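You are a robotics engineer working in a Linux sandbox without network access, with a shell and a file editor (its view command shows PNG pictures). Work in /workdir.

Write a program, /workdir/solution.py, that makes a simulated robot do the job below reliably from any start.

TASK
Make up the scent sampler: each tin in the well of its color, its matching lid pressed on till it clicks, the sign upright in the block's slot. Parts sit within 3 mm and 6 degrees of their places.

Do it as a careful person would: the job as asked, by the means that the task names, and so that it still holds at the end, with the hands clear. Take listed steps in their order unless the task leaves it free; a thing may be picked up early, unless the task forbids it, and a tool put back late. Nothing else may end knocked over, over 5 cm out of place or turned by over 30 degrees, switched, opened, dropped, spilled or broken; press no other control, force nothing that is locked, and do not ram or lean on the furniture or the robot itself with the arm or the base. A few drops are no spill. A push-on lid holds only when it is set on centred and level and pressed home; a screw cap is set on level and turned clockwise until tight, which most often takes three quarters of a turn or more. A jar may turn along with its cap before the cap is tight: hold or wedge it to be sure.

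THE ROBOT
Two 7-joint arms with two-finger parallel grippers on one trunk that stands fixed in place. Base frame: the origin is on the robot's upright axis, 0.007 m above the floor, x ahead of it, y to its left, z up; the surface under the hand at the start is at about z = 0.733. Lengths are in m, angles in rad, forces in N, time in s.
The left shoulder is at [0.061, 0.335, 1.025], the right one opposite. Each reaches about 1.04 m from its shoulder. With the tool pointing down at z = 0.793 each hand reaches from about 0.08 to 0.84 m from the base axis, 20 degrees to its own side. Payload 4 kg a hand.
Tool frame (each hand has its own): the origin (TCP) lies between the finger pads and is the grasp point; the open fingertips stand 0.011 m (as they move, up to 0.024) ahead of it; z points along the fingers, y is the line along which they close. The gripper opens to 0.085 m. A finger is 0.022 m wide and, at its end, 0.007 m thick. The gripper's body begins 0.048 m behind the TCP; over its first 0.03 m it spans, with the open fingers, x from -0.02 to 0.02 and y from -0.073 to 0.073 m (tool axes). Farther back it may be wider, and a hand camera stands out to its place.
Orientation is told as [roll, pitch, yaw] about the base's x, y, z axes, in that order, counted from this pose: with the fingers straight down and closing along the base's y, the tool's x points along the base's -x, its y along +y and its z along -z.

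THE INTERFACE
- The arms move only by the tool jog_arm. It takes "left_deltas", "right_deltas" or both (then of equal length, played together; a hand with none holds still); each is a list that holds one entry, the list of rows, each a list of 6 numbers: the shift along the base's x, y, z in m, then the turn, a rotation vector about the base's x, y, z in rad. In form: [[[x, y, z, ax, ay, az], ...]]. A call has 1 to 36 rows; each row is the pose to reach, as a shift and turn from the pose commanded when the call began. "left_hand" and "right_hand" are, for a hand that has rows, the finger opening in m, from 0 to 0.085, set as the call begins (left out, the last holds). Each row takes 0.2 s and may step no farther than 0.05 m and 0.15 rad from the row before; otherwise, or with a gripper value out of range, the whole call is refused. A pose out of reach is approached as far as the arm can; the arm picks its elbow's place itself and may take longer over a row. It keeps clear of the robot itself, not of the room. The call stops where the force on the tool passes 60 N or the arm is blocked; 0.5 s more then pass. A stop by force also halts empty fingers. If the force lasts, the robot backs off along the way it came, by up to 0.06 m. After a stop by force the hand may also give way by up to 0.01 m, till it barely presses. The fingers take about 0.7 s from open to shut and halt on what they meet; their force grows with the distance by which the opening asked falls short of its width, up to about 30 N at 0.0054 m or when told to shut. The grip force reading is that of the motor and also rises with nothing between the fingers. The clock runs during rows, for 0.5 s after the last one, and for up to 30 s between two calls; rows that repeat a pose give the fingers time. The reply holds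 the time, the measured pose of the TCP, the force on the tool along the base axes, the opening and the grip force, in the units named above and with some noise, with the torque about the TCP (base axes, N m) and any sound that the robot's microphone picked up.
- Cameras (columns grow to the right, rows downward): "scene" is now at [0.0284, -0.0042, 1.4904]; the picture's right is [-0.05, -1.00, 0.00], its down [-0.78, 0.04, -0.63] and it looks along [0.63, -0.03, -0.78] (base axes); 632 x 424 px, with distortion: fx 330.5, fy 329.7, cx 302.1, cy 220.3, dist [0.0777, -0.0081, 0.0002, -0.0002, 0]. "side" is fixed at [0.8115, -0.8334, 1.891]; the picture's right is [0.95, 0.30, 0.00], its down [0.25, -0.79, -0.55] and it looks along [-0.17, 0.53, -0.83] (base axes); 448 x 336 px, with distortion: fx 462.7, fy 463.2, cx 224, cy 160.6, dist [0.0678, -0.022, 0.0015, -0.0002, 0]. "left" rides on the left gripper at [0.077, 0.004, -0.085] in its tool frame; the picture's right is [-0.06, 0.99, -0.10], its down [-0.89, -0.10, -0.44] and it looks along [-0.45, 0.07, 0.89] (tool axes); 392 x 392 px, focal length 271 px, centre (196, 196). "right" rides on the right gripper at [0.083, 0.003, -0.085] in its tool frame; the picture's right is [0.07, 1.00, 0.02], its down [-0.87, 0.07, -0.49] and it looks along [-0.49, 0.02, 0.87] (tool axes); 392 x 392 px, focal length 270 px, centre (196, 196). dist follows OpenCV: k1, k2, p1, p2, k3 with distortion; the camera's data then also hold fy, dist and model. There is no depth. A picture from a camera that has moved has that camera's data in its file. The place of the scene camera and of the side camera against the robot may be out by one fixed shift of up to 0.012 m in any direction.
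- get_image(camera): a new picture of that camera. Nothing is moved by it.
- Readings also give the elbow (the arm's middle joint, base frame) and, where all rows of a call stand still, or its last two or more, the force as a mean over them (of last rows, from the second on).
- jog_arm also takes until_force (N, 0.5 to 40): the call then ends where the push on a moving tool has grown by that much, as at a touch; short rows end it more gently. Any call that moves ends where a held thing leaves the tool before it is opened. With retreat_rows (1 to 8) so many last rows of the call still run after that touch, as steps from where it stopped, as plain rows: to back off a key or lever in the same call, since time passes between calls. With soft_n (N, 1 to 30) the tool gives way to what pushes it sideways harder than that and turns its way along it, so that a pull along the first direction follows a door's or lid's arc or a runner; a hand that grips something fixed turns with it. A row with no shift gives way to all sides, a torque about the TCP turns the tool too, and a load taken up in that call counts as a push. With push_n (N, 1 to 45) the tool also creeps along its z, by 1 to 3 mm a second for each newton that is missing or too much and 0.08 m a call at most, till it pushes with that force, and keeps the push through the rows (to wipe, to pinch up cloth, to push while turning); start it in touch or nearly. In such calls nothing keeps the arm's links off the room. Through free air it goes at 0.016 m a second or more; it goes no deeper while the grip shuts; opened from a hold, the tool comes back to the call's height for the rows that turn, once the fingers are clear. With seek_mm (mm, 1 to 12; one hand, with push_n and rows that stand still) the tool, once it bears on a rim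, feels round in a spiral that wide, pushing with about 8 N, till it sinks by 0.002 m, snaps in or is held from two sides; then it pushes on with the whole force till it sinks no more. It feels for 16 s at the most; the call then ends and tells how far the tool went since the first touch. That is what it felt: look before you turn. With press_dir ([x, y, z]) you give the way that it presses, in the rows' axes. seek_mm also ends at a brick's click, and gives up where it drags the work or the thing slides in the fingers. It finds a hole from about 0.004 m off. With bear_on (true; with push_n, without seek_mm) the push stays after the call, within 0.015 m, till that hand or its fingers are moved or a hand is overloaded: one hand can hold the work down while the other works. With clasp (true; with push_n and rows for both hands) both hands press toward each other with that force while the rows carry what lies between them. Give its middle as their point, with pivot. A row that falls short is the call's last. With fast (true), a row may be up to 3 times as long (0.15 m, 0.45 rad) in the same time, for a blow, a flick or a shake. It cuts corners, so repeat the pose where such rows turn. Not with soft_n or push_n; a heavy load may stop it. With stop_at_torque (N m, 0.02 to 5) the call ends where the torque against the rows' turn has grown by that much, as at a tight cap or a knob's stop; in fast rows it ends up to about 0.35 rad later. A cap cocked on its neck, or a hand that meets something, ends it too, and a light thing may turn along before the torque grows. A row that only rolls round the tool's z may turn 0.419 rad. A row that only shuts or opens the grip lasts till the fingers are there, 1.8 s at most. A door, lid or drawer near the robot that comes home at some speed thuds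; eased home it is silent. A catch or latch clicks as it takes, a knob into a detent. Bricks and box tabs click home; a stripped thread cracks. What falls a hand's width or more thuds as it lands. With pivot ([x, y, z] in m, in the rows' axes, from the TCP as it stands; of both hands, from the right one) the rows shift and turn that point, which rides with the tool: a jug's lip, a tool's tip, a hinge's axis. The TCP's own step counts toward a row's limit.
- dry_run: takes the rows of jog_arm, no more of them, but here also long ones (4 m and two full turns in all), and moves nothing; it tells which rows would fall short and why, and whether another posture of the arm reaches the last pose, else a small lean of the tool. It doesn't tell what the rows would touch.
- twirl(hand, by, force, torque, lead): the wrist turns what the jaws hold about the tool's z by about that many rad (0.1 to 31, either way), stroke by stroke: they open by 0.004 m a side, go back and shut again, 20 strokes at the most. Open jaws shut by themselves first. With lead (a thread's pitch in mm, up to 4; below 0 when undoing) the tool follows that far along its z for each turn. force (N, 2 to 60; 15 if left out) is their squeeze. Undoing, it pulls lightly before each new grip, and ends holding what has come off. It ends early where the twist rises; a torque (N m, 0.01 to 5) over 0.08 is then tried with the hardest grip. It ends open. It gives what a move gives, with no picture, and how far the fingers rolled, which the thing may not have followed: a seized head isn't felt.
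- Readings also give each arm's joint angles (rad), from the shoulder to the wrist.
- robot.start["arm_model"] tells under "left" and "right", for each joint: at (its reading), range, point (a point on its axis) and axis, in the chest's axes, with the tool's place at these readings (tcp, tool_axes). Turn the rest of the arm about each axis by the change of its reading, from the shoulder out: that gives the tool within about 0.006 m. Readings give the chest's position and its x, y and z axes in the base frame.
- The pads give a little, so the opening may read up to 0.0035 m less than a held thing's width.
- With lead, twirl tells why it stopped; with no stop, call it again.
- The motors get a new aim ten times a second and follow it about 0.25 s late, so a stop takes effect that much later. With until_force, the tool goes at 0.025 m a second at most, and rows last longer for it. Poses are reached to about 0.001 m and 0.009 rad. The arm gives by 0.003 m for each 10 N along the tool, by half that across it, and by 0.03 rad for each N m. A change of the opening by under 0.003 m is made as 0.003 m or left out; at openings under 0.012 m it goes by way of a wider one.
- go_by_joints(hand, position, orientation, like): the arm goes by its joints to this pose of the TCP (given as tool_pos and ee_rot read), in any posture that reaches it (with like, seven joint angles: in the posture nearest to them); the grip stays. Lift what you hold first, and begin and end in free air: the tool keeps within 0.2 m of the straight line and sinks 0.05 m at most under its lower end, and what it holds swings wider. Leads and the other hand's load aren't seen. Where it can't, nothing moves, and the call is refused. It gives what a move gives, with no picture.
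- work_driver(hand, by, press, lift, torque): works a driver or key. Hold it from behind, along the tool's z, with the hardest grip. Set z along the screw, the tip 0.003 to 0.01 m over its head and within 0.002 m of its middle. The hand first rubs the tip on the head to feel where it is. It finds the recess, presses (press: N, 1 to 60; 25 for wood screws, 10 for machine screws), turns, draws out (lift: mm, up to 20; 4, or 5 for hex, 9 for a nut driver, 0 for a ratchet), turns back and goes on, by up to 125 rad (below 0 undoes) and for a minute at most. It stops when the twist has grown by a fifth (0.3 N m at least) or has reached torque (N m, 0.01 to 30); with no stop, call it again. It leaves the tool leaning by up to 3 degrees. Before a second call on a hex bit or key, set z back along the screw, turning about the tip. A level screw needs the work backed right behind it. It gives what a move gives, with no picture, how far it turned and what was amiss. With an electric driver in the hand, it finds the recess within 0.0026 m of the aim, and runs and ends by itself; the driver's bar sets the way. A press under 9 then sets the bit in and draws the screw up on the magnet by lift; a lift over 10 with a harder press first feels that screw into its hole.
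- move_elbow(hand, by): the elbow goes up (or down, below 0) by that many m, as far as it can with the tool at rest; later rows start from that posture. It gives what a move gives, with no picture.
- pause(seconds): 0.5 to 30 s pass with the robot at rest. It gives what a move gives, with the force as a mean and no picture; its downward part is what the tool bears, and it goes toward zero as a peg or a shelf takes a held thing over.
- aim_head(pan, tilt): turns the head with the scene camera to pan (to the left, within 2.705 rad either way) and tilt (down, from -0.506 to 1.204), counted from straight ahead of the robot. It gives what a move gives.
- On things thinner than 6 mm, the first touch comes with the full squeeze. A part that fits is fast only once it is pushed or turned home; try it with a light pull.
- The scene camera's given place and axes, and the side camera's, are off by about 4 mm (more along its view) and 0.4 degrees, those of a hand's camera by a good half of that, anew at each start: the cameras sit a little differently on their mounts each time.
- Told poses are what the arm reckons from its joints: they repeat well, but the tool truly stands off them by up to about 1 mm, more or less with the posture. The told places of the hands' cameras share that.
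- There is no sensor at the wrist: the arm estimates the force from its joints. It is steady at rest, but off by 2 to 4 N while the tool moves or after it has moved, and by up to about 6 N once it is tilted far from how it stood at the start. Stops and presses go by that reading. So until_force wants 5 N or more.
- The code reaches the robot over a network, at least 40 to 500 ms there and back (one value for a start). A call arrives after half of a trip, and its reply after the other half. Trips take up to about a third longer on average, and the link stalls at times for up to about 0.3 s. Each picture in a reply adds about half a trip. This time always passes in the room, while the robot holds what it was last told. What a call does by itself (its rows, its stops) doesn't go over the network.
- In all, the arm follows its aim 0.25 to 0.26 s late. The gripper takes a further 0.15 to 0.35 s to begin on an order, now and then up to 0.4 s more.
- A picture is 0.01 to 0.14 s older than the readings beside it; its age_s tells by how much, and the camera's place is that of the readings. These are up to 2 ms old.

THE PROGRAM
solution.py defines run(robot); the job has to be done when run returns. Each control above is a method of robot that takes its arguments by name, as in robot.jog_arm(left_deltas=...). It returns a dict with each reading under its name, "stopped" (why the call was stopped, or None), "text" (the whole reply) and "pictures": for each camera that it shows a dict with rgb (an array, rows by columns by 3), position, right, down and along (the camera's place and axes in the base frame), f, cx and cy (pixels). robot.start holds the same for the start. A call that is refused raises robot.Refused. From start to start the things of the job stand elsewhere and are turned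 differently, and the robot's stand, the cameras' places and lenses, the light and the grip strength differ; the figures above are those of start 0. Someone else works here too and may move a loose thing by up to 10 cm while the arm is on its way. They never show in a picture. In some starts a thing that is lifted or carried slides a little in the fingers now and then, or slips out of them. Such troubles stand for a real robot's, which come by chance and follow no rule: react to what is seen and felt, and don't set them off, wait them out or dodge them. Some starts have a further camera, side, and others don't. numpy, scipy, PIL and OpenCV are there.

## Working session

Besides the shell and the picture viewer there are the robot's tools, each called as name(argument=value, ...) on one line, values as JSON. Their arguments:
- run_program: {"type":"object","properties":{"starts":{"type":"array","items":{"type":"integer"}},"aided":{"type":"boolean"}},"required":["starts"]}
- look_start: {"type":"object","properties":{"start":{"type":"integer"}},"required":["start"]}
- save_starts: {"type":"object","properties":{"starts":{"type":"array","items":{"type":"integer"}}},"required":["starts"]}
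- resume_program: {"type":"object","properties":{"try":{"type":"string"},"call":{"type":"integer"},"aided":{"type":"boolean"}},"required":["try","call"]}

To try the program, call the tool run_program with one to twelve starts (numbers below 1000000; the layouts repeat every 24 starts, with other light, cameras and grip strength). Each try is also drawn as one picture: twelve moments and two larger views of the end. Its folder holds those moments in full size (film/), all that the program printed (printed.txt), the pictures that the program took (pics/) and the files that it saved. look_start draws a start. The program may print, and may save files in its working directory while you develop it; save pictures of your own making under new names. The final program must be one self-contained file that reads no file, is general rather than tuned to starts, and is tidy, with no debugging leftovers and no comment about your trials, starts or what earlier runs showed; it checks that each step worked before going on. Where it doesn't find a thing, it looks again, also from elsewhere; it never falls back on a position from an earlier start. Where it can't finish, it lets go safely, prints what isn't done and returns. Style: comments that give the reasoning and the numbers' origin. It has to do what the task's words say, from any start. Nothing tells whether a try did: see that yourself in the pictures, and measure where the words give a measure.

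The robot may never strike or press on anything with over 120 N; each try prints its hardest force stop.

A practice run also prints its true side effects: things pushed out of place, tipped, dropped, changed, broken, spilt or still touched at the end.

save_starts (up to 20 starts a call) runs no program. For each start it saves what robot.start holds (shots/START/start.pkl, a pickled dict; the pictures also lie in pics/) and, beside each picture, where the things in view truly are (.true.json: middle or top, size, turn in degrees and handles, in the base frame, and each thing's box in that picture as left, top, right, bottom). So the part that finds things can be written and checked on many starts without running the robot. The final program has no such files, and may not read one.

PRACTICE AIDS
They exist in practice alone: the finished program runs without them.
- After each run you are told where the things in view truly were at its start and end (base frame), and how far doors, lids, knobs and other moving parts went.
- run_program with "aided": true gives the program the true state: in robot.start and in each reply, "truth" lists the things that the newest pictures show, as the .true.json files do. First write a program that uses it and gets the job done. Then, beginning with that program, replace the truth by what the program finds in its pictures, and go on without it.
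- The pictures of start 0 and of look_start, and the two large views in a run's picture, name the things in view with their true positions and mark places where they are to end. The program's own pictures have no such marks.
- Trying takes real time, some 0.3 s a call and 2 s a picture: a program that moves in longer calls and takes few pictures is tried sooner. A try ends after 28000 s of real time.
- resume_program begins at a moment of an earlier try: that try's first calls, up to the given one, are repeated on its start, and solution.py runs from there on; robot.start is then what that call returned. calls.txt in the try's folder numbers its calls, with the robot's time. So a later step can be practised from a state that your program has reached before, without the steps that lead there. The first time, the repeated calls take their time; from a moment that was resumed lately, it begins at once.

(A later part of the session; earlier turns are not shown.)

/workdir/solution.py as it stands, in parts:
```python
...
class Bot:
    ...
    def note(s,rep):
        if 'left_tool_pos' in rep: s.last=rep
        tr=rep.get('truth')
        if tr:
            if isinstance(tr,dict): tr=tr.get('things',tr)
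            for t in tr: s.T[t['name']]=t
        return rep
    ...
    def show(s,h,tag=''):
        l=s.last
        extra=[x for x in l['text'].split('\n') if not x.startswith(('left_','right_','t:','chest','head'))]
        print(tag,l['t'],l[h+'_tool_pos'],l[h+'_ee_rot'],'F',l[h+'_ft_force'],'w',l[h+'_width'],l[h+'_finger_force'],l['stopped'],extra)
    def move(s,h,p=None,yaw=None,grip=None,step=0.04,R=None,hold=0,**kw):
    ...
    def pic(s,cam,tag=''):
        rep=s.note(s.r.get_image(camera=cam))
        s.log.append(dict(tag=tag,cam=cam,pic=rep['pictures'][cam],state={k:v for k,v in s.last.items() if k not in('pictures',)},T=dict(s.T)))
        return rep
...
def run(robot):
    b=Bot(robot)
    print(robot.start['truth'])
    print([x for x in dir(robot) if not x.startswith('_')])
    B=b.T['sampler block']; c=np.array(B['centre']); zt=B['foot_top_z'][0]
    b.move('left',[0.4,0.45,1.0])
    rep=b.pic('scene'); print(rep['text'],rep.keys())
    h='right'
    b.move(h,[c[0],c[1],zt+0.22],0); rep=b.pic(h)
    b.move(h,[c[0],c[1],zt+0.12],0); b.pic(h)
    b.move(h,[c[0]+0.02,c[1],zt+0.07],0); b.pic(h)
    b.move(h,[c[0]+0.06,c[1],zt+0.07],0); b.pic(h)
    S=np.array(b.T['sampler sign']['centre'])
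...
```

View /workdir/tmp/z.png

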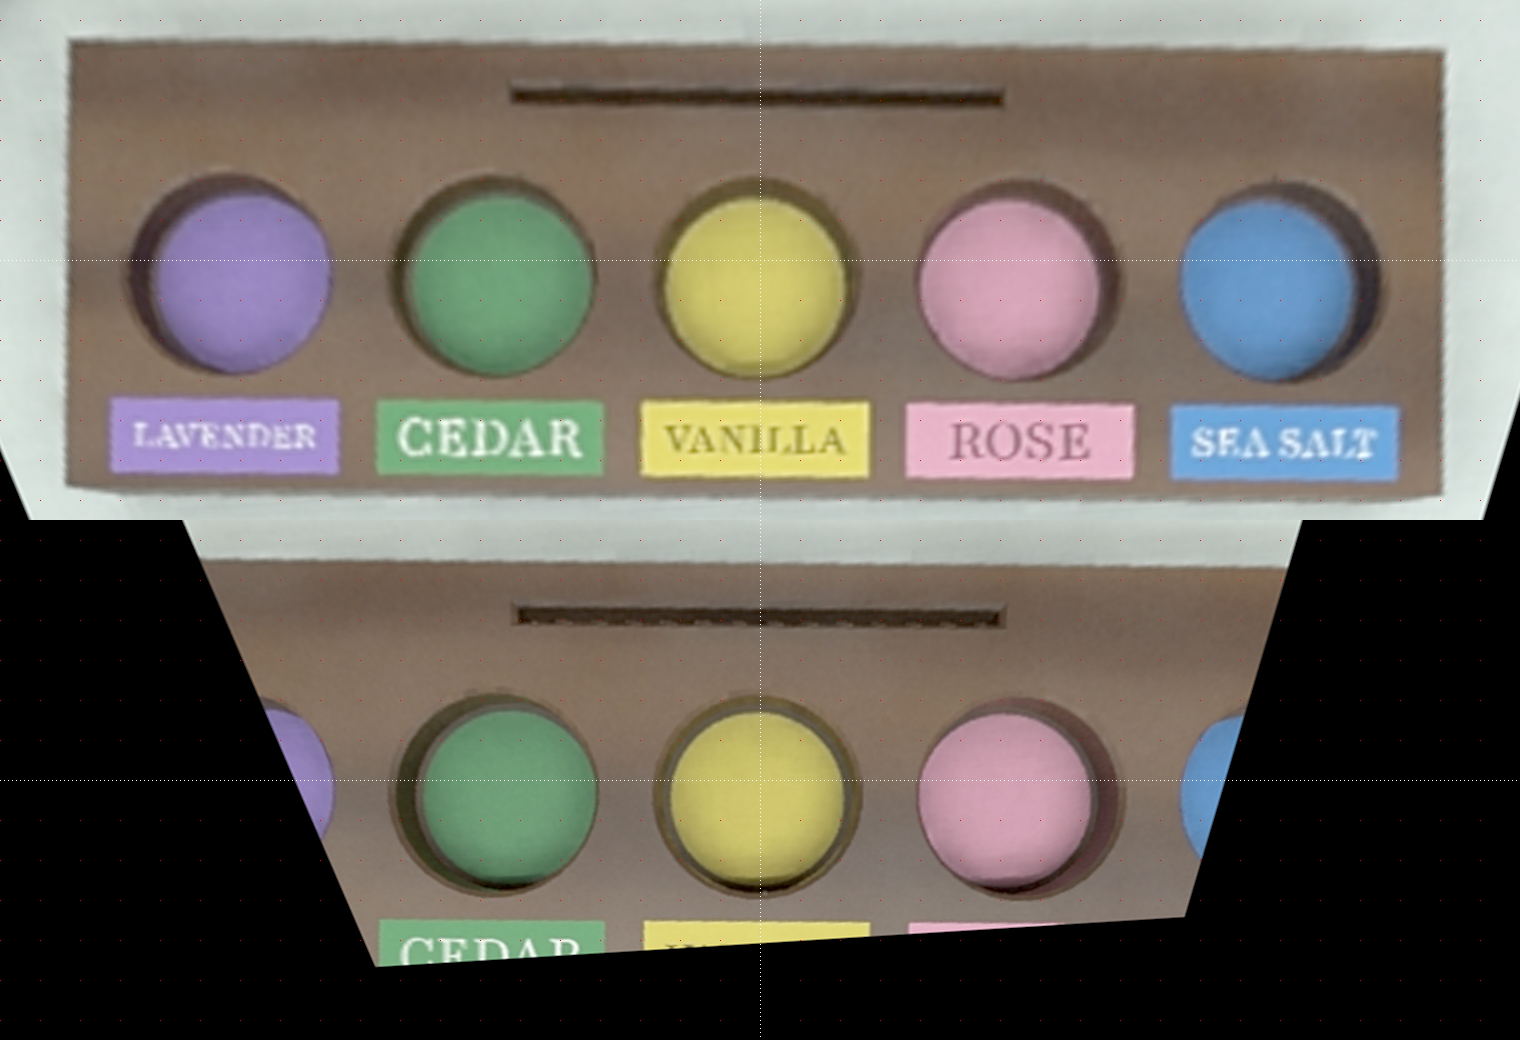

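```bash
cd /workdir; cat > base.py <<'EOF'
import numpy as np, pickle, cv2, time
from scipy.spatial.transform import Rotation as Rot
R0=np.diag([-1.,1.,-1.])
def E(a): return Rot.from_euler('xyz',a).as_matrix()
class Bot:
    def __init__(s,robot):
        s.r=robot; s.last=robot.start; s.log=[]; s.T={}
        s.note(robot.start); s.out=open('trace.txt','w')
        s.p={h:s.pos(h) for h in('left','right')}
        s.a={h:np.array(s.last[h+'_ee_rot'],float) for h in('left','right')}
        for h in s.a:
            az=np.arctan2(s.p[h][1]-(.335 if h=='left' else -.335),s.p[h][0]-.061)
            est=az+np.pi-s.last[h+'_joint angles'][6]
            s.a[h][2]+=2*np.pi*np.round((est-s.a[h][2])/2/np.pi)
    def note(s,rep):
        if 'left_tool_pos' in rep: s.last=rep
        for t in rep.get('truth') or []: s.T[t['name']]=t
        return rep
    def pos(s,h): return np.array(s.last[h+'_tool_pos'])
    def rot(s,h): return E(s.last[h+'_ee_rot'])
    def say(s,*a): print(*a,file=s.out,flush=True)
    def show(s,h,tag=''):
        l=s.last
        extra=[x[:230] for x in l['text'].split('\n') if not x.startswith(('left_','right_','t:','chest','head')) and 'allow a turn' not in x]
        extra=[x.replace("the force on the tool changed by as much as was asked; the commanded pose now lies on the row's line, as far along as the tool got",'force') for x in extra]
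        s.say(tag,l['t'],l[h+'_tool_pos'],'e',np.round((s.pos(h)-s.p[h])*1e3,1),np.round(Rot.from_matrix(s.rot(h)@E(s.a[h]).T).as_rotvec()*1e3).astype(int),'F',l[h+'_ft_force'],'w',l[h+'_width'],l[h+'_finger_force'],*extra)
    def move(s,h,p=None,a=None,grip=None,step=0.04,hold=0,**kw):
        p0=s.p[h]; a0=s.a[h]
        p=p0 if p is None else np.array(p,float); a=a0 if a is None else np.array(a,float)
        n=int(max(1,np.ceil(np.linalg.norm(p-p0)/step),np.ceil(np.linalg.norm(a-a0)/0.12)))
        n=min(n,36-hold)
        rows=[list(np.r_[(p-p0)*t,Rot.from_matrix(E(a0+(a-a0)*t)@E(a0).T).as_rotvec()]) for t in np.arange(1,n+1)/n]
        rows+= [rows[-1]]*hold
        ar={h+'_deltas':[[[float(v) for v in r] for r in rows]]}
        if grip is not None: ar[h+'_hand']=float(grip)
        rep=s.note(s.r.jog_arm(**ar,**kw)); s.p[h]=p.copy(); s.a[h]=a.copy(); s.show(h,'mv'+str(kw or ''))
        if rep['stopped'] or 'push_n' in kw or 'out of reach' in rep['text']: s.p[h]=s.pos(h)
        return rep
    def trim(s,h):
        row=np.r_[s.p[h]-s.pos(h),Rot.from_matrix(E(s.a[h])@s.rot(h).T).as_rotvec()]
        s.note(s.r.jog_arm(**{h+'_deltas':[[[float(v) for v in row]]*2]})); s.show(h,'trim')
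    def pic(s,cam,tag=''):
        rep=s.note(s.r.get_image(camera=cam))
        s.log.append(dict(tag=tag,cam=cam,pic=rep['pictures'][cam],state={k:v for k,v in s.last.items() if k not in('pictures',)},T=dict(s.T)))
        return rep
    def tell(s,n):
        t=s.T[n]; s.say('   TRUE',n,t['centre'],t['yaw'],t['tilt'],t['foot_top_z'])
    def save(s): pickle.dump(s.log,open('log.pkl','wb'))
EOF
cat base.py > solution.py; cat >> solution.py <<'EOF'
def run(robot):
    b=Bot(robot)
    try: job(b,robot)
    finally: b.save()
def job(b,robot):
    B=b.T['sampler block']; c=np.array(B['centre'][:2]); zt=B['foot_top_z'][0]; ya=np.radians(-89.3)
    u=np.array([np.cos(ya),np.sin(ya)]); v=np.array([-u[1],u[0]])
    well={k:c+u*0.066*(i-2)-v*0.0028 for i,k in enumerate('purple green yellow pink blue'.split())}
    A=[0,0,np.pi/2]; AR=[0,0,1.5*np.pi]
    b.move('left',[0.28,0.62,0.95],[0,0,2.2]); b.say(b.last['left_joint angles'],b.last['left_elbow'])
    b.move('right',[0.28,-0.62,0.95],[0,0,2*np.pi-2.2]); b.say(b.last['right_joint angles'],b.last['right_elbow'])
    b.pic('scene')
    h='left'
    Tn=np.array(b.T['purple tin candle']['centre'][:2])
    b.move(h,[*Tn,zt+0.10],A); b.say(b.last['left_joint angles'],b.last['left_elbow']); b.note(robot.pause(seconds=1));b.show(h,'pause'); b.trim(h); b.trim(h); b.trim(h);b.pic(h)
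    b.move(h,[*Tn,zt+0.04],grip=0.07); b.move(h,grip=0)
    b.move(h,[*Tn,zt+0.08]); w=well['purple']
    b.move(h,[*w,zt+0.08]); b.trim(h); b.pic(h); b.tell('purple tin candle');b.say(b.last['left_joint angles'],b.last['left_elbow'])
    b.move(h,[*w,zt+0.04],step=0.002,until_force=6); b.pic(h); b.tell('purple tin candle')
    b.move(h,grip=0.07); b.move(h,[*w,zt+0.10]); b.pic(h); b.tell('purple tin candle')
    b.move('left',[0.28,0.62,0.95],[0,0,2.2])
    h='right'
    L=np.array(b.T['purple tin lid']['centre'][:2])
    b.move(h,[*L,zt+0.08],AR,grip=0.07); b.trim(h); b.pic(h)
    b.move(h,[*L,zt+0.0215]); b.trim(h); b.move(h,grip=0); b.pic(h)
    b.move(h,[*L,zt+0.09]); b.move(h,[*w,zt+0.09]); b.trim(h); b.pic(h); b.tell('purple tin lid');b.say(b.last['right_joint angles'],b.last['right_elbow'])
    b.move(h,[*w,zt+0.04],step=0.0015,until_force=6); b.pic(h); b.tell('purple tin lid')
    for f in (8,15,25,35):
        b.move(h,hold=8,push_n=f); b.pic(h); b.tell('purple tin lid')
    b.move(h,grip=0.075); b.move(h,[*w,zt+0.16]); b.pic(h); b.tell('purple tin lid')
    S=b.T['sampler sign']; sp=np.array(S['centre'][:2]); sy=np.radians(S['yaw'])+np.pi
    for lean,tilt in ((0,0),(0.1,0),(0.2,0),(-0.1,0),(-0.2,0),(-0.1,0.2),(-0.1,-0.2),(0.1,0.2),(0.1,-0.2)):
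        row=np.r_[np.r_[sp,zt+0.085]-b.p[h],Rot.from_matrix(E([lean,tilt,sy])@E(b.a[h]).T).as_rotvec()]
        r=robot.dry_run(right_deltas=[[[float(x) for x in row]]]); b.say(lean,tilt,r['text'][:300])
    b.say({k:v for k,v in r.items() if k!='truth'})
EOF
cat > sheet.py <<'EOF'
import pickle,sys,numpy as np,glob
from PIL import Image,ImageDraw
d=sorted(glob.glob('runs/'+sys.argv[1]+'*'))[-1]
L=pickle.load(open(d+'/log.pkl','rb'))
idx=[int(x) for x in sys.argv[2:]] or range(len(L))
n=min(5,len(idx)); W=Image.new('RGB',(392*n,392*((len(idx)+n-1)//n)))
for k,i in enumerate(idx):
    m=Image.fromarray(L[i]['pic']['rgb'])
    if m.size[0]!=392: m=m.resize((392,392*m.size[1]//m.size[0]))
    ImageDraw.Draw(m).text((3,3),f"{i} {L[i]['cam']} {L[i]['tag']}",fill=(255,0,0)); W.paste(m,(392*(k%n),392*(k//n)))
W.save('tmp/z.png')
EOF
```

```text
(no output)
```

run_program(starts=[0], aided=true)

```text
start 0: the program ran to its end; ended at 73 s after 54 calls; force stops 0; side effects: none; picture: runs/004_start0/film.png
truly, at the start (base frame, m): sampler block middle [0.669, -0.144, 0.746], turned -89.0 degrees; purple tin candle middle [0.533, -0.023, 0.751], turned -149.0 degrees; green tin candle middle [0.688, 0.147, 0.751], turned -38.0 degrees; yellow tin candle middle [0.507, 0.134, 0.751], turned -55.0 degrees; pink tin candle middle [0.659, 0.303, 0.751], turned 25.0 degrees; blue tin candle middle [0.759, 0.087, 0.751], turned 55.0 degrees; sampler sign middle [0.834, -0.186, 0.782], turned 82.0 degrees; purple tin lid middle [0.464, -0.294, 0.739], turned 80.0 degrees; green tin lid middle [0.684, -0.434, 0.739], turned -75.0 degrees; yellow tin lid middle [0.621, -0.396, 0.739], turned 136.0 degrees; pink tin lid middle [0.623, -0.474,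 0.739], turned 165.0 degrees; blue tin lid middle [0.779, -0.382, 0.739], turned 73.0 degrees
truly, at the end (base frame, m): sampler block middle [0.669, -0.144, 0.746], turned -89.0 degrees; purple tin candle middle [0.665, -0.012, 0.765], turned -148.0 degrees; green tin candle middle [0.688, 0.147, 0.751], turned -38.0 degrees; yellow tin candle middle [0.507, 0.134, 0.751], turned -55.0 degrees; pink tin candle middle [0.659, 0.303, 0.751], turned 25.0 degrees; blue tin candle middle [0.759, 0.087, 0.751], turned 55.0 degrees; sampler sign middle [0.834, -0.186, 0.782], turned 82.0 degrees; purple tin lid middle [0.464, -0.294, 0.739], turned 80.0 degrees; green tin lid middle [0.684, -0.434, 0.739], turned -75.0 degrees; yellow tin lid middle [0.621, -0.396, 0.739], turned 136.0 degrees; pink tin lid middle [0.623, -0.474, 0.739], turned 165.0 degrees; blue tin lid middle [0.779, -0.382, 0.739], turned 73.0 degrees
```

```bash
cd /workdir; d=$(ls -d runs/* | tail -1); echo $d; cat $d/trace.txt; python3 sheet.py ""
```

```text
runs/004_start0
mv 5.3 [0.2809, 0.6198, 0.9502] e [ 0.9 -0.2  0.2] [-4 -1 -4] F [-1.3, -0.3, 0.2] w 0.0853 0.1
[-0.752, 0.244, 0.213, 1.915, -0.065, 0.991, 1.939] [0.1321, 0.4051, 1.4329]
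mv 9.9 [0.2798, -0.6197, 0.9497] e [-0.2  0.3 -0.3] [-3 -1  3] F [-0.3, 1.4, -0.4] w 0.0853 0.1
[-0.136, 1.318, 2.203, 1.943, -1.061, 2.028, -3.056] [0.463, -0.401, 1.1251]
mv 14.8 [0.5338, -0.0237, 0.8326] e [ 0.8 -0.7 -0.4] [2 5 1] F [-0.4, 1.0, -0.4] w 0.0853 0.1
[0.553, 0.874, -0.171, 1.222, 0.15, 1.063, 0.831] [0.3371, 0.165, 1.2952]
pause 16.6 [0.5338, -0.0235, 0.8335] e [ 0.8 -0.5  0.5] [-4  2  2] F [0.1, 0.5, -0.8] w 0.0853 0.0
trim 18.6 [0.5329, -0.0224, 0.8325] e [-0.1  0.6 -0.5] [5 0 2] F [1.0, 0.5, 0.8] w 0.0853 0.1
trim 19.8 [0.5328, -0.0228, 0.8335] e [-0.2  0.2  0.5] [-3  0 -7] F [0.2, -0.3, 0.9] w 0.0853 0.0
trim 21.1 [0.5325, -0.0227, 0.8321] e [-0.5  0.3 -0.9] [5 0 1] F [-0.2, -0.1, 0.8] w 0.0853 0.1
mv 22.8 [0.5326, -0.0236, 0.7731] e [-0.4 -0.6  0.1] [ 3 -4  2] F [1.1, 0.6, 0.5] w 0.0704 0.1
mv 24.9 [0.5321, -0.0232, 0.7726] e [-0.9 -0.2 -0.4] [ 3 -2  2] F [0.4, -0.9, 0.5] w 0.0489 29.5
mv 26.0 [0.5323, -0.0232, 0.8121] e [-0.7 -0.2 -0.9] [ 2 -2  2] F [1.0, 0.0, -0.7] w 0.0489 29.2
mv 27.7 [0.6642, -0.0115, 0.8124] e [-0.4  0.5 -0.6] [4 1 3] F [-0.1, 0.6, -0.8] w 0.0489 29.5
trim 28.9 [0.6645, -0.0129, 0.8134] e [-0.1 -0.9  0.4] [ 3 -2  1] F [0.9, 0.3, 0.1] w 0.0489 29.4
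   TRUE purple tin candle [0.665, -0.013, 0.792] -148.0 0 [0.774, 0.81]
[0.473, 1.18, -0.168, 0.602, 0.162, 1.367, 0.998] [0.409, 0.158, 1.1859]
mv{'until_force': 6} 33.8 [0.665, -0.0123, 0.7864] e [ 0.4 -0.3 13.4] [-3 -2  2] F [0.2, 1.2, 1.0] w 0.0489 28.9 stopped in row 17 (left hand): force
   TRUE purple tin candle [0.665, -0.012, 0.765] -148.0 0 [0.747, 0.784]
mv 35.7 [0.6647, -0.0125, 0.7863] e [-0.3 -0.2 -0.1] [-3 -2  2] F [-0.1, 0.6, 0.4] w 0.0708 0.0
mv 36.9 [0.6633, -0.0127, 0.8333] e [-1.3 -0.7  0.3] [-5 -2  2] F [1.0, 0.0, 1.6] w 0.0708 0.1
   TRUE purple tin candle [0.665, -0.012, 0.765] -148.0 0 [0.747, 0.783]
mv 43.0 [0.2806, 0.6189, 0.95] e [ 0.6 -1.1  0. ] [-1 -4 -1] F [1.3, -0.9, 0.2] w 0.0708 0.1
mv 44.8 [0.348, -0.4973, 0.8977] e [-116.  -203.3   84.7] [  -1   -5 -385] F [-1.1, -0.5, 1.7] w 0.0704 0.1 right hand out of reach, approached as far as the arm can: row 4 (row 4: joint 6, 7 at its end (1 is at the shoulder); short by 0.011 m and 0.017 rad)
trim 46.1 [0.3476, -0.4976, 0.8981] e [-0.4 -0.3  0.4] [0 0 0] F [1.0, 0.8, -1.0] w 0.0704 0.1
mv 48.6 [0.4038, -0.3967, 0.8261] e [ -60.2 -102.7   71.6] [ 3 -5  5] F [-0.8, -0.2, 1.2] w 0.0704 0.0 right hand out of reach, approached as far as the arm can: row 4 (row 4: joint 6, 7 at its end (1 is at the shoulder); short by 0.021 m and 0.0 rad)
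trim 50.0 [0.4028, -0.3979, 0.8264] e [-1.  -1.2  0.3] [ 5 -5  7] F [0.0, 1.0, 1.8] w 0.0704 0.1
mv 51.9 [0.4026, -0.3978, 0.8267] e [-1.2 -1.1  0.6] [ 5 -5  7] F [0.8, 0.3, 1.4] w 0.0 24.2
mv 53.5 [0.4026, -0.3978, 0.8267] e [ -61.4 -103.8    3.7] [ 5 -5  7] F [0.8, 0.2, 1.3] w 0.0 24.4 right hand out of reach, approached as far as the arm can: row 1 (row 1: joint 6, 7 at its end (1 is at the shoulder); short by 0.041 m and 0.0 rad)
mv 54.5 [0.4027, -0.3965, 0.8266] e [-261.9 -384.5    3.6] [ 5 -5  7] F [-0.5, 0.2, 0.2] w 0.0 23.9 right hand out of reach, approached as far as the arm can: row 1 (row 1: joint 6, 7 at its end (1 is at the shoulder); short by 0.037 m and 0.0 rad)
trim 56.0 [0.4017, -0.3973, 0.8266] e [-1.  -0.8  0. ] [ 5 -5  7] F [-1.8, 0.7, -1.1] w 0.0 24.4
   TRUE purple tin lid [0.464, -0.294, 0.739] 80.0 0 [0.733, 0.745]
[0.569, 1.618, 2.112, 2.169, -1.292, 2.046, -3.053] [0.4219, -0.1169, 0.9999]
mv{'until_force': 6} 57.4 [0.4017, -0.3973, 0.8266] e [-262.9 -385.3   53.6] [ 5 -5  7] F [-1.8, 0.7, -1.0] w 0.0 24.6 right hand out of reach, approached as far as the arm can: row 1 (row 1: joint 6, 7 at its end (1 is at the shoulder); short by 0.014 m and 0.0 rad)
   TRUE purple tin lid [0.464, -0.294, 0.739] 80.0 0 [0.733, 0.745]
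mv{'push_n': 8} 60.5 [0.401, -0.3976, 0.8017] e [ -0.7  -0.3 -24.9] [ 5 -5  7] F [0.5, 0.8, 1.2] w 0.0 24.3
   TRUE purple tin lid [0.464, -0.294, 0.739] 80.0 0 [0.733, 0.745]
mv{'push_n': 15} 62.4 [0.3997, -0.3986, 0.792] e [-1.3 -1.  -9.7] [ 5 -5  7] F [0.1, 1.1, 0.8] w 0.0 24.2 right hand out of reach, approached as far as the arm can: row 3 (row 3: joint 6, 7 at its end (1 is at the shoulder); short by 0.0 m and 0.0 rad)
   TRUE purple tin lid [0.464, -0.294, 0.739] 80.0 0 [0.733, 0.745]
mv{'push_n': 25} 64.1 [0.3981, -0.3985, 0.7864] e [-1.6  0.1 -5.6] [ 5 -5  6] F [0.1, 1.2, 0.1] w 0.0 24.0 right hand out of reach, approached as far as the arm can: row 2 (row 2: joint 6, 7 at its end (1 is at the shoulder); short by 0.0 m and 0.0 rad)
   TRUE purple tin lid [0.464, -0.294, 0.739] 80.0 0 [0.733, 0.745]
mv{'push_n': 35} 65.6 [0.3966, -0.3985, 0.7811] e [-1.5  0.  -5.3] [ 6 -5  7] F [1.3, 0.2, 1.7] w 0.0 23.9 right hand out of reach, approached as far as the arm can: row 1 (row 1: joint 6, 7 at its end (1 is at the shoulder); short by 0.0 m and 0.0 rad)
   TRUE purple tin lid [0.464, -0.294, 0.739] 80.0 0 [0.733, 0.745]
mv 68.1 [0.3964, -0.398, 0.781] e [-0.2  0.5 -0.1] [5 2 5] F [-0.6, 0.9, 0.4] w 0.0748 0.2
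mv 69.1 [0.3964, -0.398, 0.7809] e [-268.2 -386.  -112.1] [5 2 5] F [-0.5, 0.8, 0.4] w 0.0748 0.1 right hand out of reach, approached as far as the arm can: row 1 (row 1: joint 6, 7 at its end (1 is at the shoulder); short by 0.037 m and 0.0 rad)
   TRUE purple tin lid [0.464, -0.294, 0.739] 80.0 0 [0.733, 0.745]
0 0 right hand would fall short: row 1 (row 1: joint 6, 7 at its end (1 is at the shoulder); short by 0.487 m and 0.14 rad; no clear posture reaches the last pose from here; it does with the tool turned by [0.314, -0.419, 0.0] rad about the base axes)
0.1 0 right hand would fall short: row 1 (row 1: joint 6, 7 at its end (1 is at the shoulder); short by 0.487 m and 0.175 rad; no clear posture reaches the last pose from here; it does with the tool turned by [0.314, -0.419, 0.035] rad about the base axes)
0.2 0 right hand would fall short: row 1 (row 1: joint 6, 7 at its end (1 is at the shoulder); short by 0.486 m and 0.244 rad; another posture of the arm reaches the last pose)
-0.1 0 right hand would fall short: row 1 (row 1: joint 6, 7 at its end (1 is at the shoulder); short by 0.487 m and 0.175 rad; no clear posture reaches the last pose from here; it does with the tool turned by [0.314, -0.419, -0.035] rad about the base axes)
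-0.2 0 right hand would fall short: row 1 (row 1: joint 6, 7 at its end (1 is at the shoulder); short by 0.487 m and 0.244 rad; no clear posture reaches the last pose from here)
-0.1 0.2 right hand would fall short: row 1 (row 1: joint 6, 7 at its end (1 is at the shoulder); short by 0.487 m and 0.244 rad; no clear posture reaches the last pose from here; it does with the tool turned by [0.314, -0.401, -0.105] rad about the base axes)
-0.1 -0.2 right hand would fall short: row 1 (row 1: joint 6, 7 at its end (1 is at the shoulder); short by 0.487 m and 0.279 rad; no clear posture reaches the last pose from here)
0.1 0.2 right hand would fall short: row 1 (row 1: joint 6, 7 at its end (1 is at the shoulder); short by 0.486 m and 0.262 rad; no clear posture reaches the last pose from here; it does with the tool turned by [0.157, -0.209, -0.017] rad about the base axes)
0.1 -0.2 right hand would fall short: row 1 (row 1: joint 6, 7 at its end (1 is at the shoulder); short by 0.487 m and 0.262 rad; no clear posture reaches the last pose from here; it does with the tool turned by [0.314, -0.401, 0.105] rad about the base axes)
{'stopped': None, 'text': 'right hand would fall short: row 1 (row 1: joint 6, 7 at its end (1 is at the shoulder); short by 0.487 m and 0.262 rad; no clear posture reaches the last pose from here; it does with the tool turned by [0.314, -0.401, 0.105] rad about the base axes)', 'right hand would fall short': 'row 1 (row 1: joint 6, 7 at its end (1 is at the shoulder); short by 0.487 m and 0.262 rad; no clear posture reaches the last pose from here; it does with the tool turned by [0.314, -0.401, 0.105] rad about the base axes)', 'pictures': {}}
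```

View /workdir/tmp/z.png

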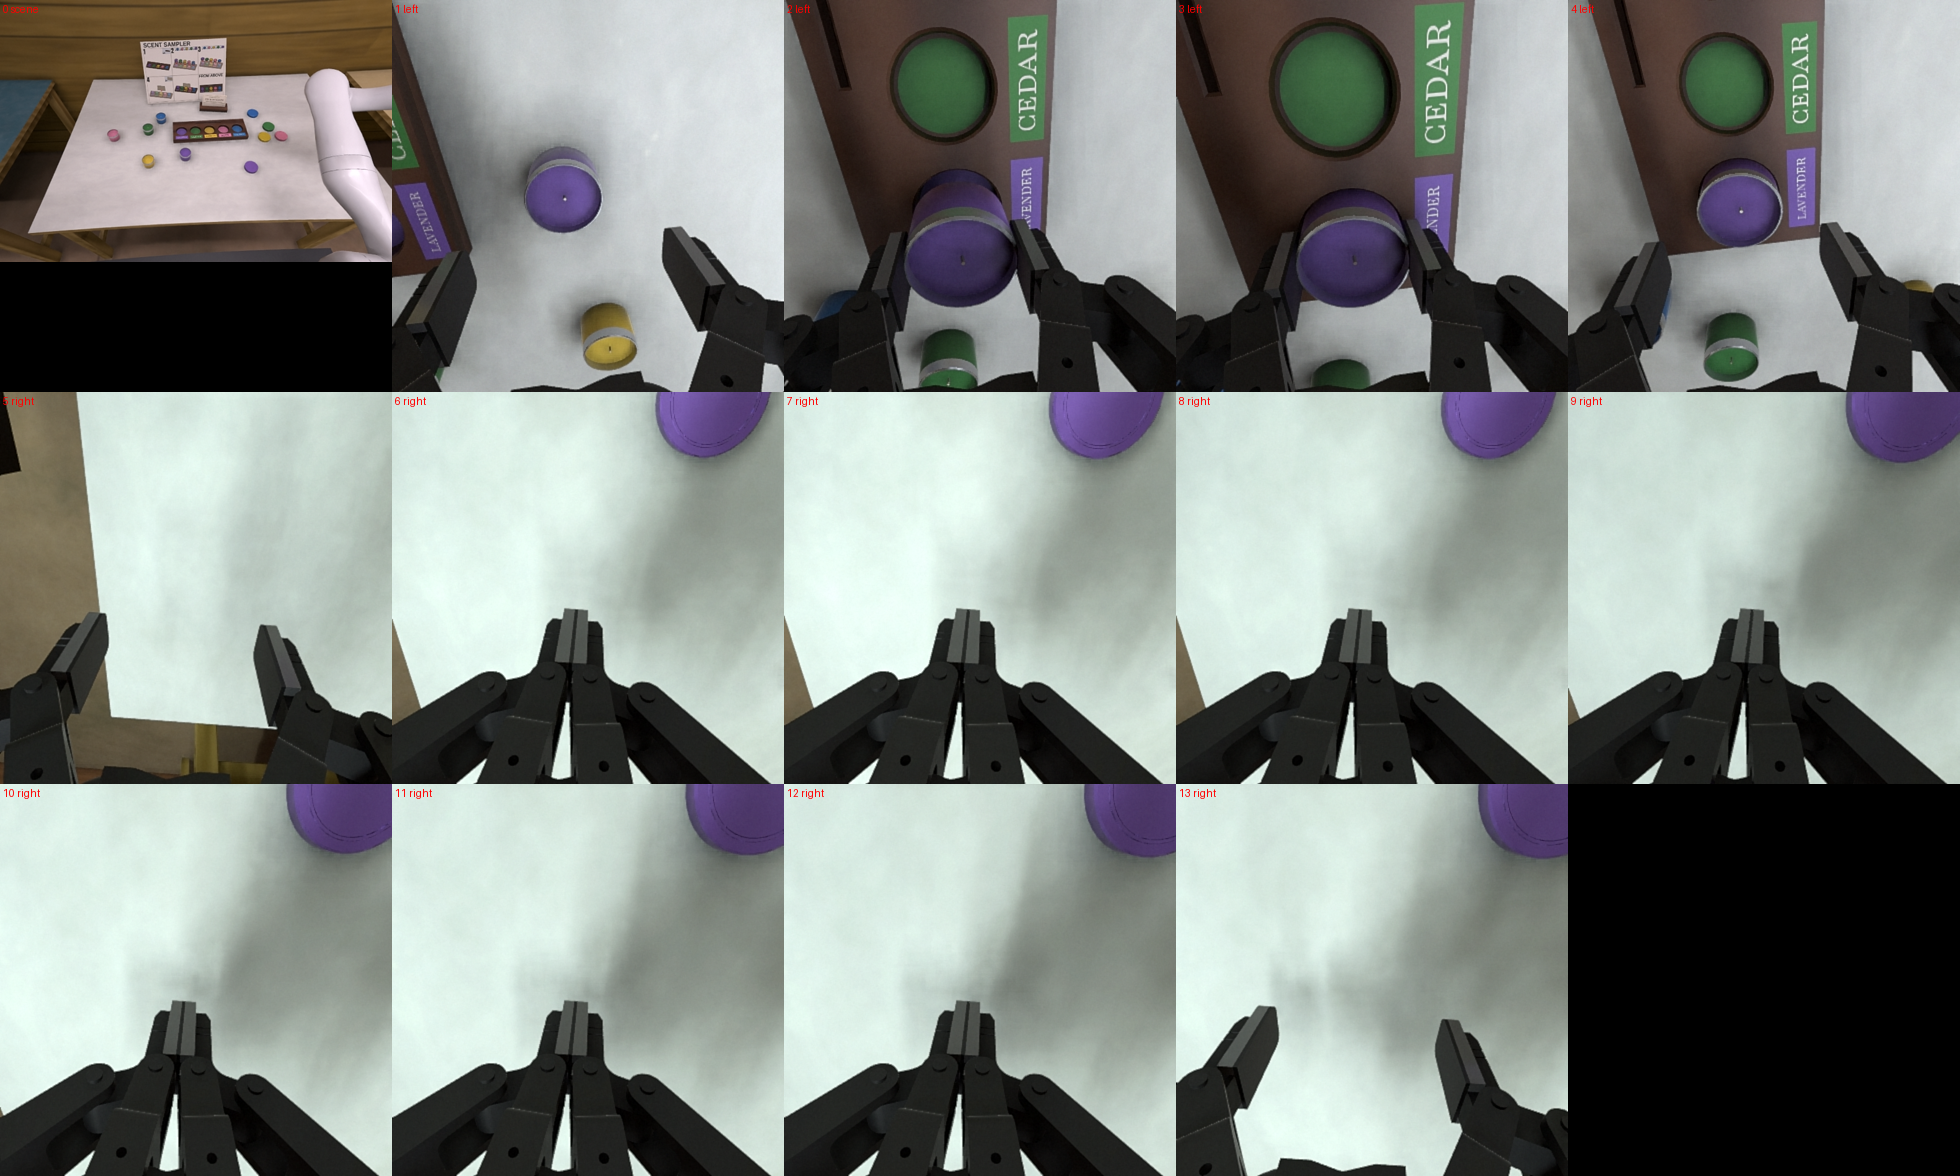

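```bash
cd /workdir; sed -i "s/est=az+np.pi-s.last\[h+'_joint angles'\]\[6\]/est=az+np.pi+s.last[h+'_joint angles'][6]*(1 if h=='right' else -1)/" base.py
cat base.py > solution.py; cat >> solution.py <<'EOF'
def run(robot):
    b=Bot(robot)
    try: job(b,robot)
    finally: b.save()
def job(b,robot):
    B=b.T['sampler block']; c=np.array(B['centre'][:2]); zt=B['foot_top_z'][0]; ya=np.radians(-89.3)
    u=np.array([np.cos(ya),np.sin(ya)]); v=np.array([-u[1],u[0]])
    well={k:c+u*0.066*(i-2)-v*0.0028 for i,k in enumerate('purple green yellow pink blue'.split())}
    A=[0,0,np.pi/2]; AR=[0,0,1.5*np.pi]
    b.move('left',None,A); b.move('left',[0.28,0.62,0.95],[0,0,3.14]); b.say(b.last['left_joint angles'],b.last['left_elbow'])
    b.move('right',None,A);b.move('right',[0.28,-0.62,0.95],[0,0,3.14]); b.say(b.last['right_joint angles'],b.last['right_elbow'])
    h='left'
    Tn=np.array(b.T['purple tin candle']['centre'][:2])
    b.move(h,[*Tn,zt+0.10],A)
    b.move(h,[*Tn,zt+0.04],grip=0.07); b.move(h,grip=0)
    b.move(h,[*Tn,zt+0.08]); w=well['purple']
    b.move(h,[*w,zt+0.08])
    b.move(h,[*w,zt+0.04],step=0.002,until_force=6)
    b.move(h,grip=0.07); b.move(h,[*w,zt+0.10]); b.pic(h); b.tell('purple tin candle')
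    b.move('left',[0.28,0.62,0.95],[0,0,3.14])
    h='right'
    L=np.array(b.T['purple tin lid']['centre'][:2])
    b.move(h,[*L,zt+0.08],AR,grip=0.07); b.pic(h)
    b.move(h,[*L,zt+0.0215]); b.move(h,grip=0); b.pic(h)
    b.move(h,[*L,zt+0.09]); b.move(h,[*w,zt+0.09]); b.pic(h); b.tell('purple tin lid');b.say(b.last['right_joint angles'],b.last['right_elbow'])
    b.move(h,[*w,zt+0.04],step=0.0015,until_force=6); b.pic(h); b.tell('purple tin lid')
    for f in (8,15,25,35):
        b.move(h,hold=8,push_n=f); b.pic(h); b.tell('purple tin lid')
    b.move(h,grip=0.075); b.move(h,[*w,zt+0.16]); b.pic(h); b.tell('purple tin lid')
    S=b.T['sampler sign']; sp=np.array(S['centre'][:2]); sy=np.radians(S['yaw'])+np.pi
    a=[0.22,0,sy]; z=E(a)@[0,0,-1]; g=np.r_[sp,zt+0.085]
    b.move(h,g-z*0.05,a,grip=0.04); b.pic(h); b.tell('sampler sign');b.say(b.last['right_joint angles'],b.last['right_elbow'])
    b.move(h,g,step=0.01); b.pic(h);b.say(b.last['right_joint angles'],b.last['right_elbow']); b.move(h,grip=0); b.pic(h); b.tell('sampler sign'); b.pic('side'); b.say(b.T.get('sign rest'))
    b.move(h,g-z*0.012,step=0.004); b.pic(h); b.tell('sampler sign');b.say(b.T.get('sign rest'))
    b.move(h,g-z*0.04,step=0.004); b.pic(h); b.tell('sampler sign');b.say(b.T.get('sign rest'))
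    sl=c+v*0.0434
    b.move(h,[*sl,zt+0.125],[0,0,ya+2*np.pi],step=0.02); b.pic(h); b.tell('sampler sign')
    b.move(h,[*sl,zt+0.07],step=0.002,until_force=6); b.pic(h); b.tell('sampler sign')
    b.move(h,grip=0.03); b.move(h,[*sl,zt+0.14]); b.pic(h); b.tell('sampler sign'); b.pic('scene')
EOF
```

```text
(no output)
```

run_program(starts=[0], aided=true)

```text
start 0: the program ran to its end; ended at 100 s after 54 calls; force stops 0; side effects: none; picture: runs/005_start0/film.png
truly, at the start (base frame, m): sampler block middle [0.669, -0.144, 0.746], turned -89.0 degrees; purple tin candle middle [0.533, -0.023, 0.751], turned -149.0 degrees; green tin candle middle [0.688, 0.147, 0.751], turned -38.0 degrees; yellow tin candle middle [0.507, 0.134, 0.751], turned -55.0 degrees; pink tin candle middle [0.659, 0.303, 0.751], turned 25.0 degrees; blue tin candle middle [0.759, 0.087, 0.751], turned 55.0 degrees; sampler sign middle [0.834, -0.186, 0.782], turned 82.0 degrees; purple tin lid middle [0.464, -0.294, 0.739], turned 80.0 degrees; green tin lid middle [0.684, -0.434, 0.739], turned -75.0 degrees; yellow tin lid middle [0.621, -0.396, 0.739], turned 136.0 degrees; pink tin lid middle [0.623, -0.474, 0.739], turned 165.0 degrees; blue tin lid middle [0.779, -0.382, 0.739], turned 73.0 degrees
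truly, at the end (base frame, m): sampler block middle [0.669, -0.144, 0.746], turned -90.0 degrees; purple tin candle middle [0.667, -0.012, 0.765], turned -149.0 degrees; green tin candle middle [0.688, 0.147, 0.751], turned -38.0 degrees; yellow tin candle middle [0.507, 0.134, 0.751], turned -55.0 degrees; pink tin candle middle [0.659, 0.303, 0.751], turned 25.0 degrees; blue tin candle middle [0.759, 0.087, 0.751], turned 55.0 degrees; sampler sign middle [0.717, -0.145, 0.79], turned 90.0 degrees; purple tin lid middle [0.667, -0.012, 0.78], turned 79.0 degrees; green tin lid middle [0.684, -0.434, 0.739], turned -75.0 degrees; yellow tin lid middle [0.621, -0.396, 0.739], turned 136.0 degrees; pink tin lid middle [0.623, -0.474, 0.739], turned 165.0 degrees; blue tin lid middle [0.779, -0.382, 0.739], turned 73.0 degrees; sign rest middle [0.842, -0.187, 0.743], turned -98.0 degrees; leaflet middle [0.99, -0.045, 0.867], turned -88.0 degrees
```

```bash
cd /workdir; d=$(ls -d runs/* | tail -1); echo $d; sed -n '3p;6p;17,$p' $d/trace.txt; python3 sheet.py "" 1 2 3 4 9 10 11 12 13 15 16 17 18 19
```

```text
runs/005_start0
[-0.497, 0.257, 0.529, 1.927, -0.154, 0.995, 1.101] [0.1528, 0.3879, 1.431]
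[-0.442, 0.265, 0.607, 1.93, -0.182, 0.998, 1.133] [0.1598, -0.3839, 1.4298]
mv 43.3 [0.464, -0.2946, 0.8139] e [ 0.  -0.6  0.9] [ 0 -5  0] F [-0.7, 0.5, 0.9] w 0.0704 0.0
mv 45.8 [0.4641, -0.2934, 0.755] e [0.1 0.6 0.5] [ 0 -3  0] F [-0.4, 0.7, 1.2] w 0.0704 0.2
mv 47.7 [0.4641, -0.2935, 0.7549] e [0.1 0.5 0.4] [ 0 -3 -2] F [-0.5, 0.8, 1.2] w 0.054 30.1
mv 50.1 [0.4641, -0.2936, 0.8226] e [ 0.1  0.4 -0.4] [ 0 -3  0] F [-0.6, 2.3, -0.6] w 0.054 29.4
mv 53.6 [0.6651, -0.0122, 0.8236] e [ 0.5 -0.2  0.6] [ 0 -3 -2] F [-1.0, 0.0, 0.2] w 0.054 30.1
   TRUE purple tin lid [0.666, -0.013, 0.808] 80.0 0 [0.802, 0.814]
[0.508, 1.114, 0.082, 0.707, -0.075, 1.319, 1.117] [0.3931, -0.151, 1.21]
mv{'until_force': 6} 58.4 [0.6652, -0.0119, 0.8034] e [ 0.6  0.1 30.4] [ 4 -2  0] F [-0.6, 1.4, 1.7] w 0.054 29.8 stopped in row 18 (right hand): force
   TRUE purple tin lid [0.666, -0.013, 0.788] 80.0 0 [0.782, 0.795]
mv{'push_n': 8} 61.5 [0.6654, -0.0116, 0.7964] e [ 0.2  0.3 -7. ] [ 5 -5  0] F [-0.9, 1.5, 7.5] w 0.054 29.4
   TRUE purple tin lid [0.666, -0.012, 0.781] 80.0 0 [0.775, 0.787]
mv{'push_n': 15} 64.6 [0.6658, -0.0111, 0.7962] e [ 0.4  0.5 -0.2] [ 7 -9  0] F [-2.8, 0.1, 14.8] w 0.054 29.8
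   TRUE purple tin lid [0.666, -0.012, 0.781] 80.0 1 [0.774, 0.787]
mv{'push_n': 25} 67.7 [0.6655, -0.0103, 0.7915] e [-0.3  0.8 -4.7] [ 11 -11   0] F [-8.0, -0.3, 24.8] w 0.0536 29.5 heard: snap
   TRUE purple tin lid [0.666, -0.011, 0.78] 79.0 0 [0.774, 0.786]
mv{'push_n': 35} 70.8 [0.6665, -0.0093, 0.7793] e [  1.    1.  -12.2] [11 -3  0] F [-11.2, -1.7, 35.2] w 0.0532 28.9
   TRUE purple tin lid [0.667, -0.011, 0.78] 79.0 0 [0.774, 0.786]
mv 74.7 [0.6656, -0.008, 0.7797] e [-0.9  1.3  0.4] [0 0 0] F [-0.7, -0.7, 0.4] w 0.0756 0.0
mv 76.1 [0.6626, -0.015, 0.8648] e [ -2.   -3.  -28.2] [ 2 -3 -2] F [-0.1, 0.1, -1.3] w 0.0756 0.1
   TRUE purple tin lid [0.667, -0.012, 0.78] 79.0 0 [0.774, 0.786]
mv 78.6 [0.8212, -0.1865, 0.8393] e [ -2.   -2.  -27.5] [ 9 -1  2] F [-0.3, 1.5, 0.9] w 0.0405 0.0
   TRUE sampler sign [0.834, -0.186, 0.782] 82.0 0 [0.739, 0.825]
[0.229, 1.227, 0.099, 0.421, -0.03, 1.285, 1.23] [0.4471, -0.2448, 1.166]
mv 81.0 [0.8322, -0.1887, 0.7902] e [ -1.8  -2.7 -27.8] [ 5 -3  0] F [0.6, 0.7, -0.4] w 0.0405 0.1
[0.222, 1.321, 0.099, 0.365, -0.028, 1.246, 1.229] [0.459, -0.245, 1.128]
mv 83.1 [0.8321, -0.1878, 0.7928] e [ -1.9  -1.8 -25.2] [ 7 -1 -1] F [-1.0, 0.6, 3.4] w 0.0028 24.7
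   TRUE sampler sign [0.835, -0.185, 0.784] 82.0 12 [0.742, 0.826]
{'name': 'sign rest', 'centre': [0.843, -0.186, 0.746], 'size': [0.145, 0.05, 0.02], 'yaw': -98.0, 'tilt': 6, 'foot_top_z': [0.733, 0.758]}
mv 85.6 [0.8294, -0.1879, 0.8015] e [ -2.   -2.3 -28.2] [ 5 -3  0] F [1.1, 0.0, -0.2] w 0.0028 24.8
   TRUE sampler sign [0.832, -0.185, 0.794] 82.0 13 [0.752, 0.836]
{'name': 'sign rest', 'centre': [0.842, -0.187, 0.743], 'size': [0.145, 0.05, 0.02], 'yaw': -98.0, 'tilt': 0, 'foot_top_z': [0.733, 0.753]}
mv 88.4 [0.8238, -0.1863, 0.8296] e [ -1.6  -1.5 -27.4] [ 5 -3  0] F [-1.1, -0.2, 0.3] w 0.0028 24.6
   TRUE sampler sign [0.826, -0.184, 0.821] 82.0 13 [0.779, 0.863]
{'name': 'sign rest', 'centre': [0.842, -0.187, 0.743], 'size': [0.145, 0.05, 0.02], 'yaw': -98.0, 'tilt': 0, 'foot_top_z': [0.733, 0.753]}
mv 91.2 [0.7105, -0.1452, 0.8312] e [ -1.9  -1.7 -26.8] [ 5 -5 -5] F [0.3, -0.4, -0.4] w 0.0028 24.3
   TRUE sampler sign [0.711, -0.143, 0.822] 91.0 0 [0.779, 0.865]
mv{'until_force': 6} 95.2 [0.7107, -0.1454, 0.8106] e [-1.7 -1.9  7.6] [ 9 -5  6] F [-0.9, -1.0, 1.0] w 0.0028 24.8 stopped in row 14 (right hand): force
   TRUE sampler sign [0.711, -0.143, 0.802] 91.0 0 [0.759, 0.845]
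mv 97.1 [0.7107, -0.1453, 0.8105] e [ 0.   0.1 -0.1] [ 0 -3  5] F [-0.5, 1.8, -0.5] w 0.03 0.0
mv 98.5 [0.712, -0.1434, 0.8734] e [-0.4  0.1  0.4] [ 4 -1 -3] F [-0.7, 0.4, -0.4] w 0.03 0.0
   TRUE sampler sign [0.717, -0.145, 0.79] 90.0 6 [0.747, 0.832]
```

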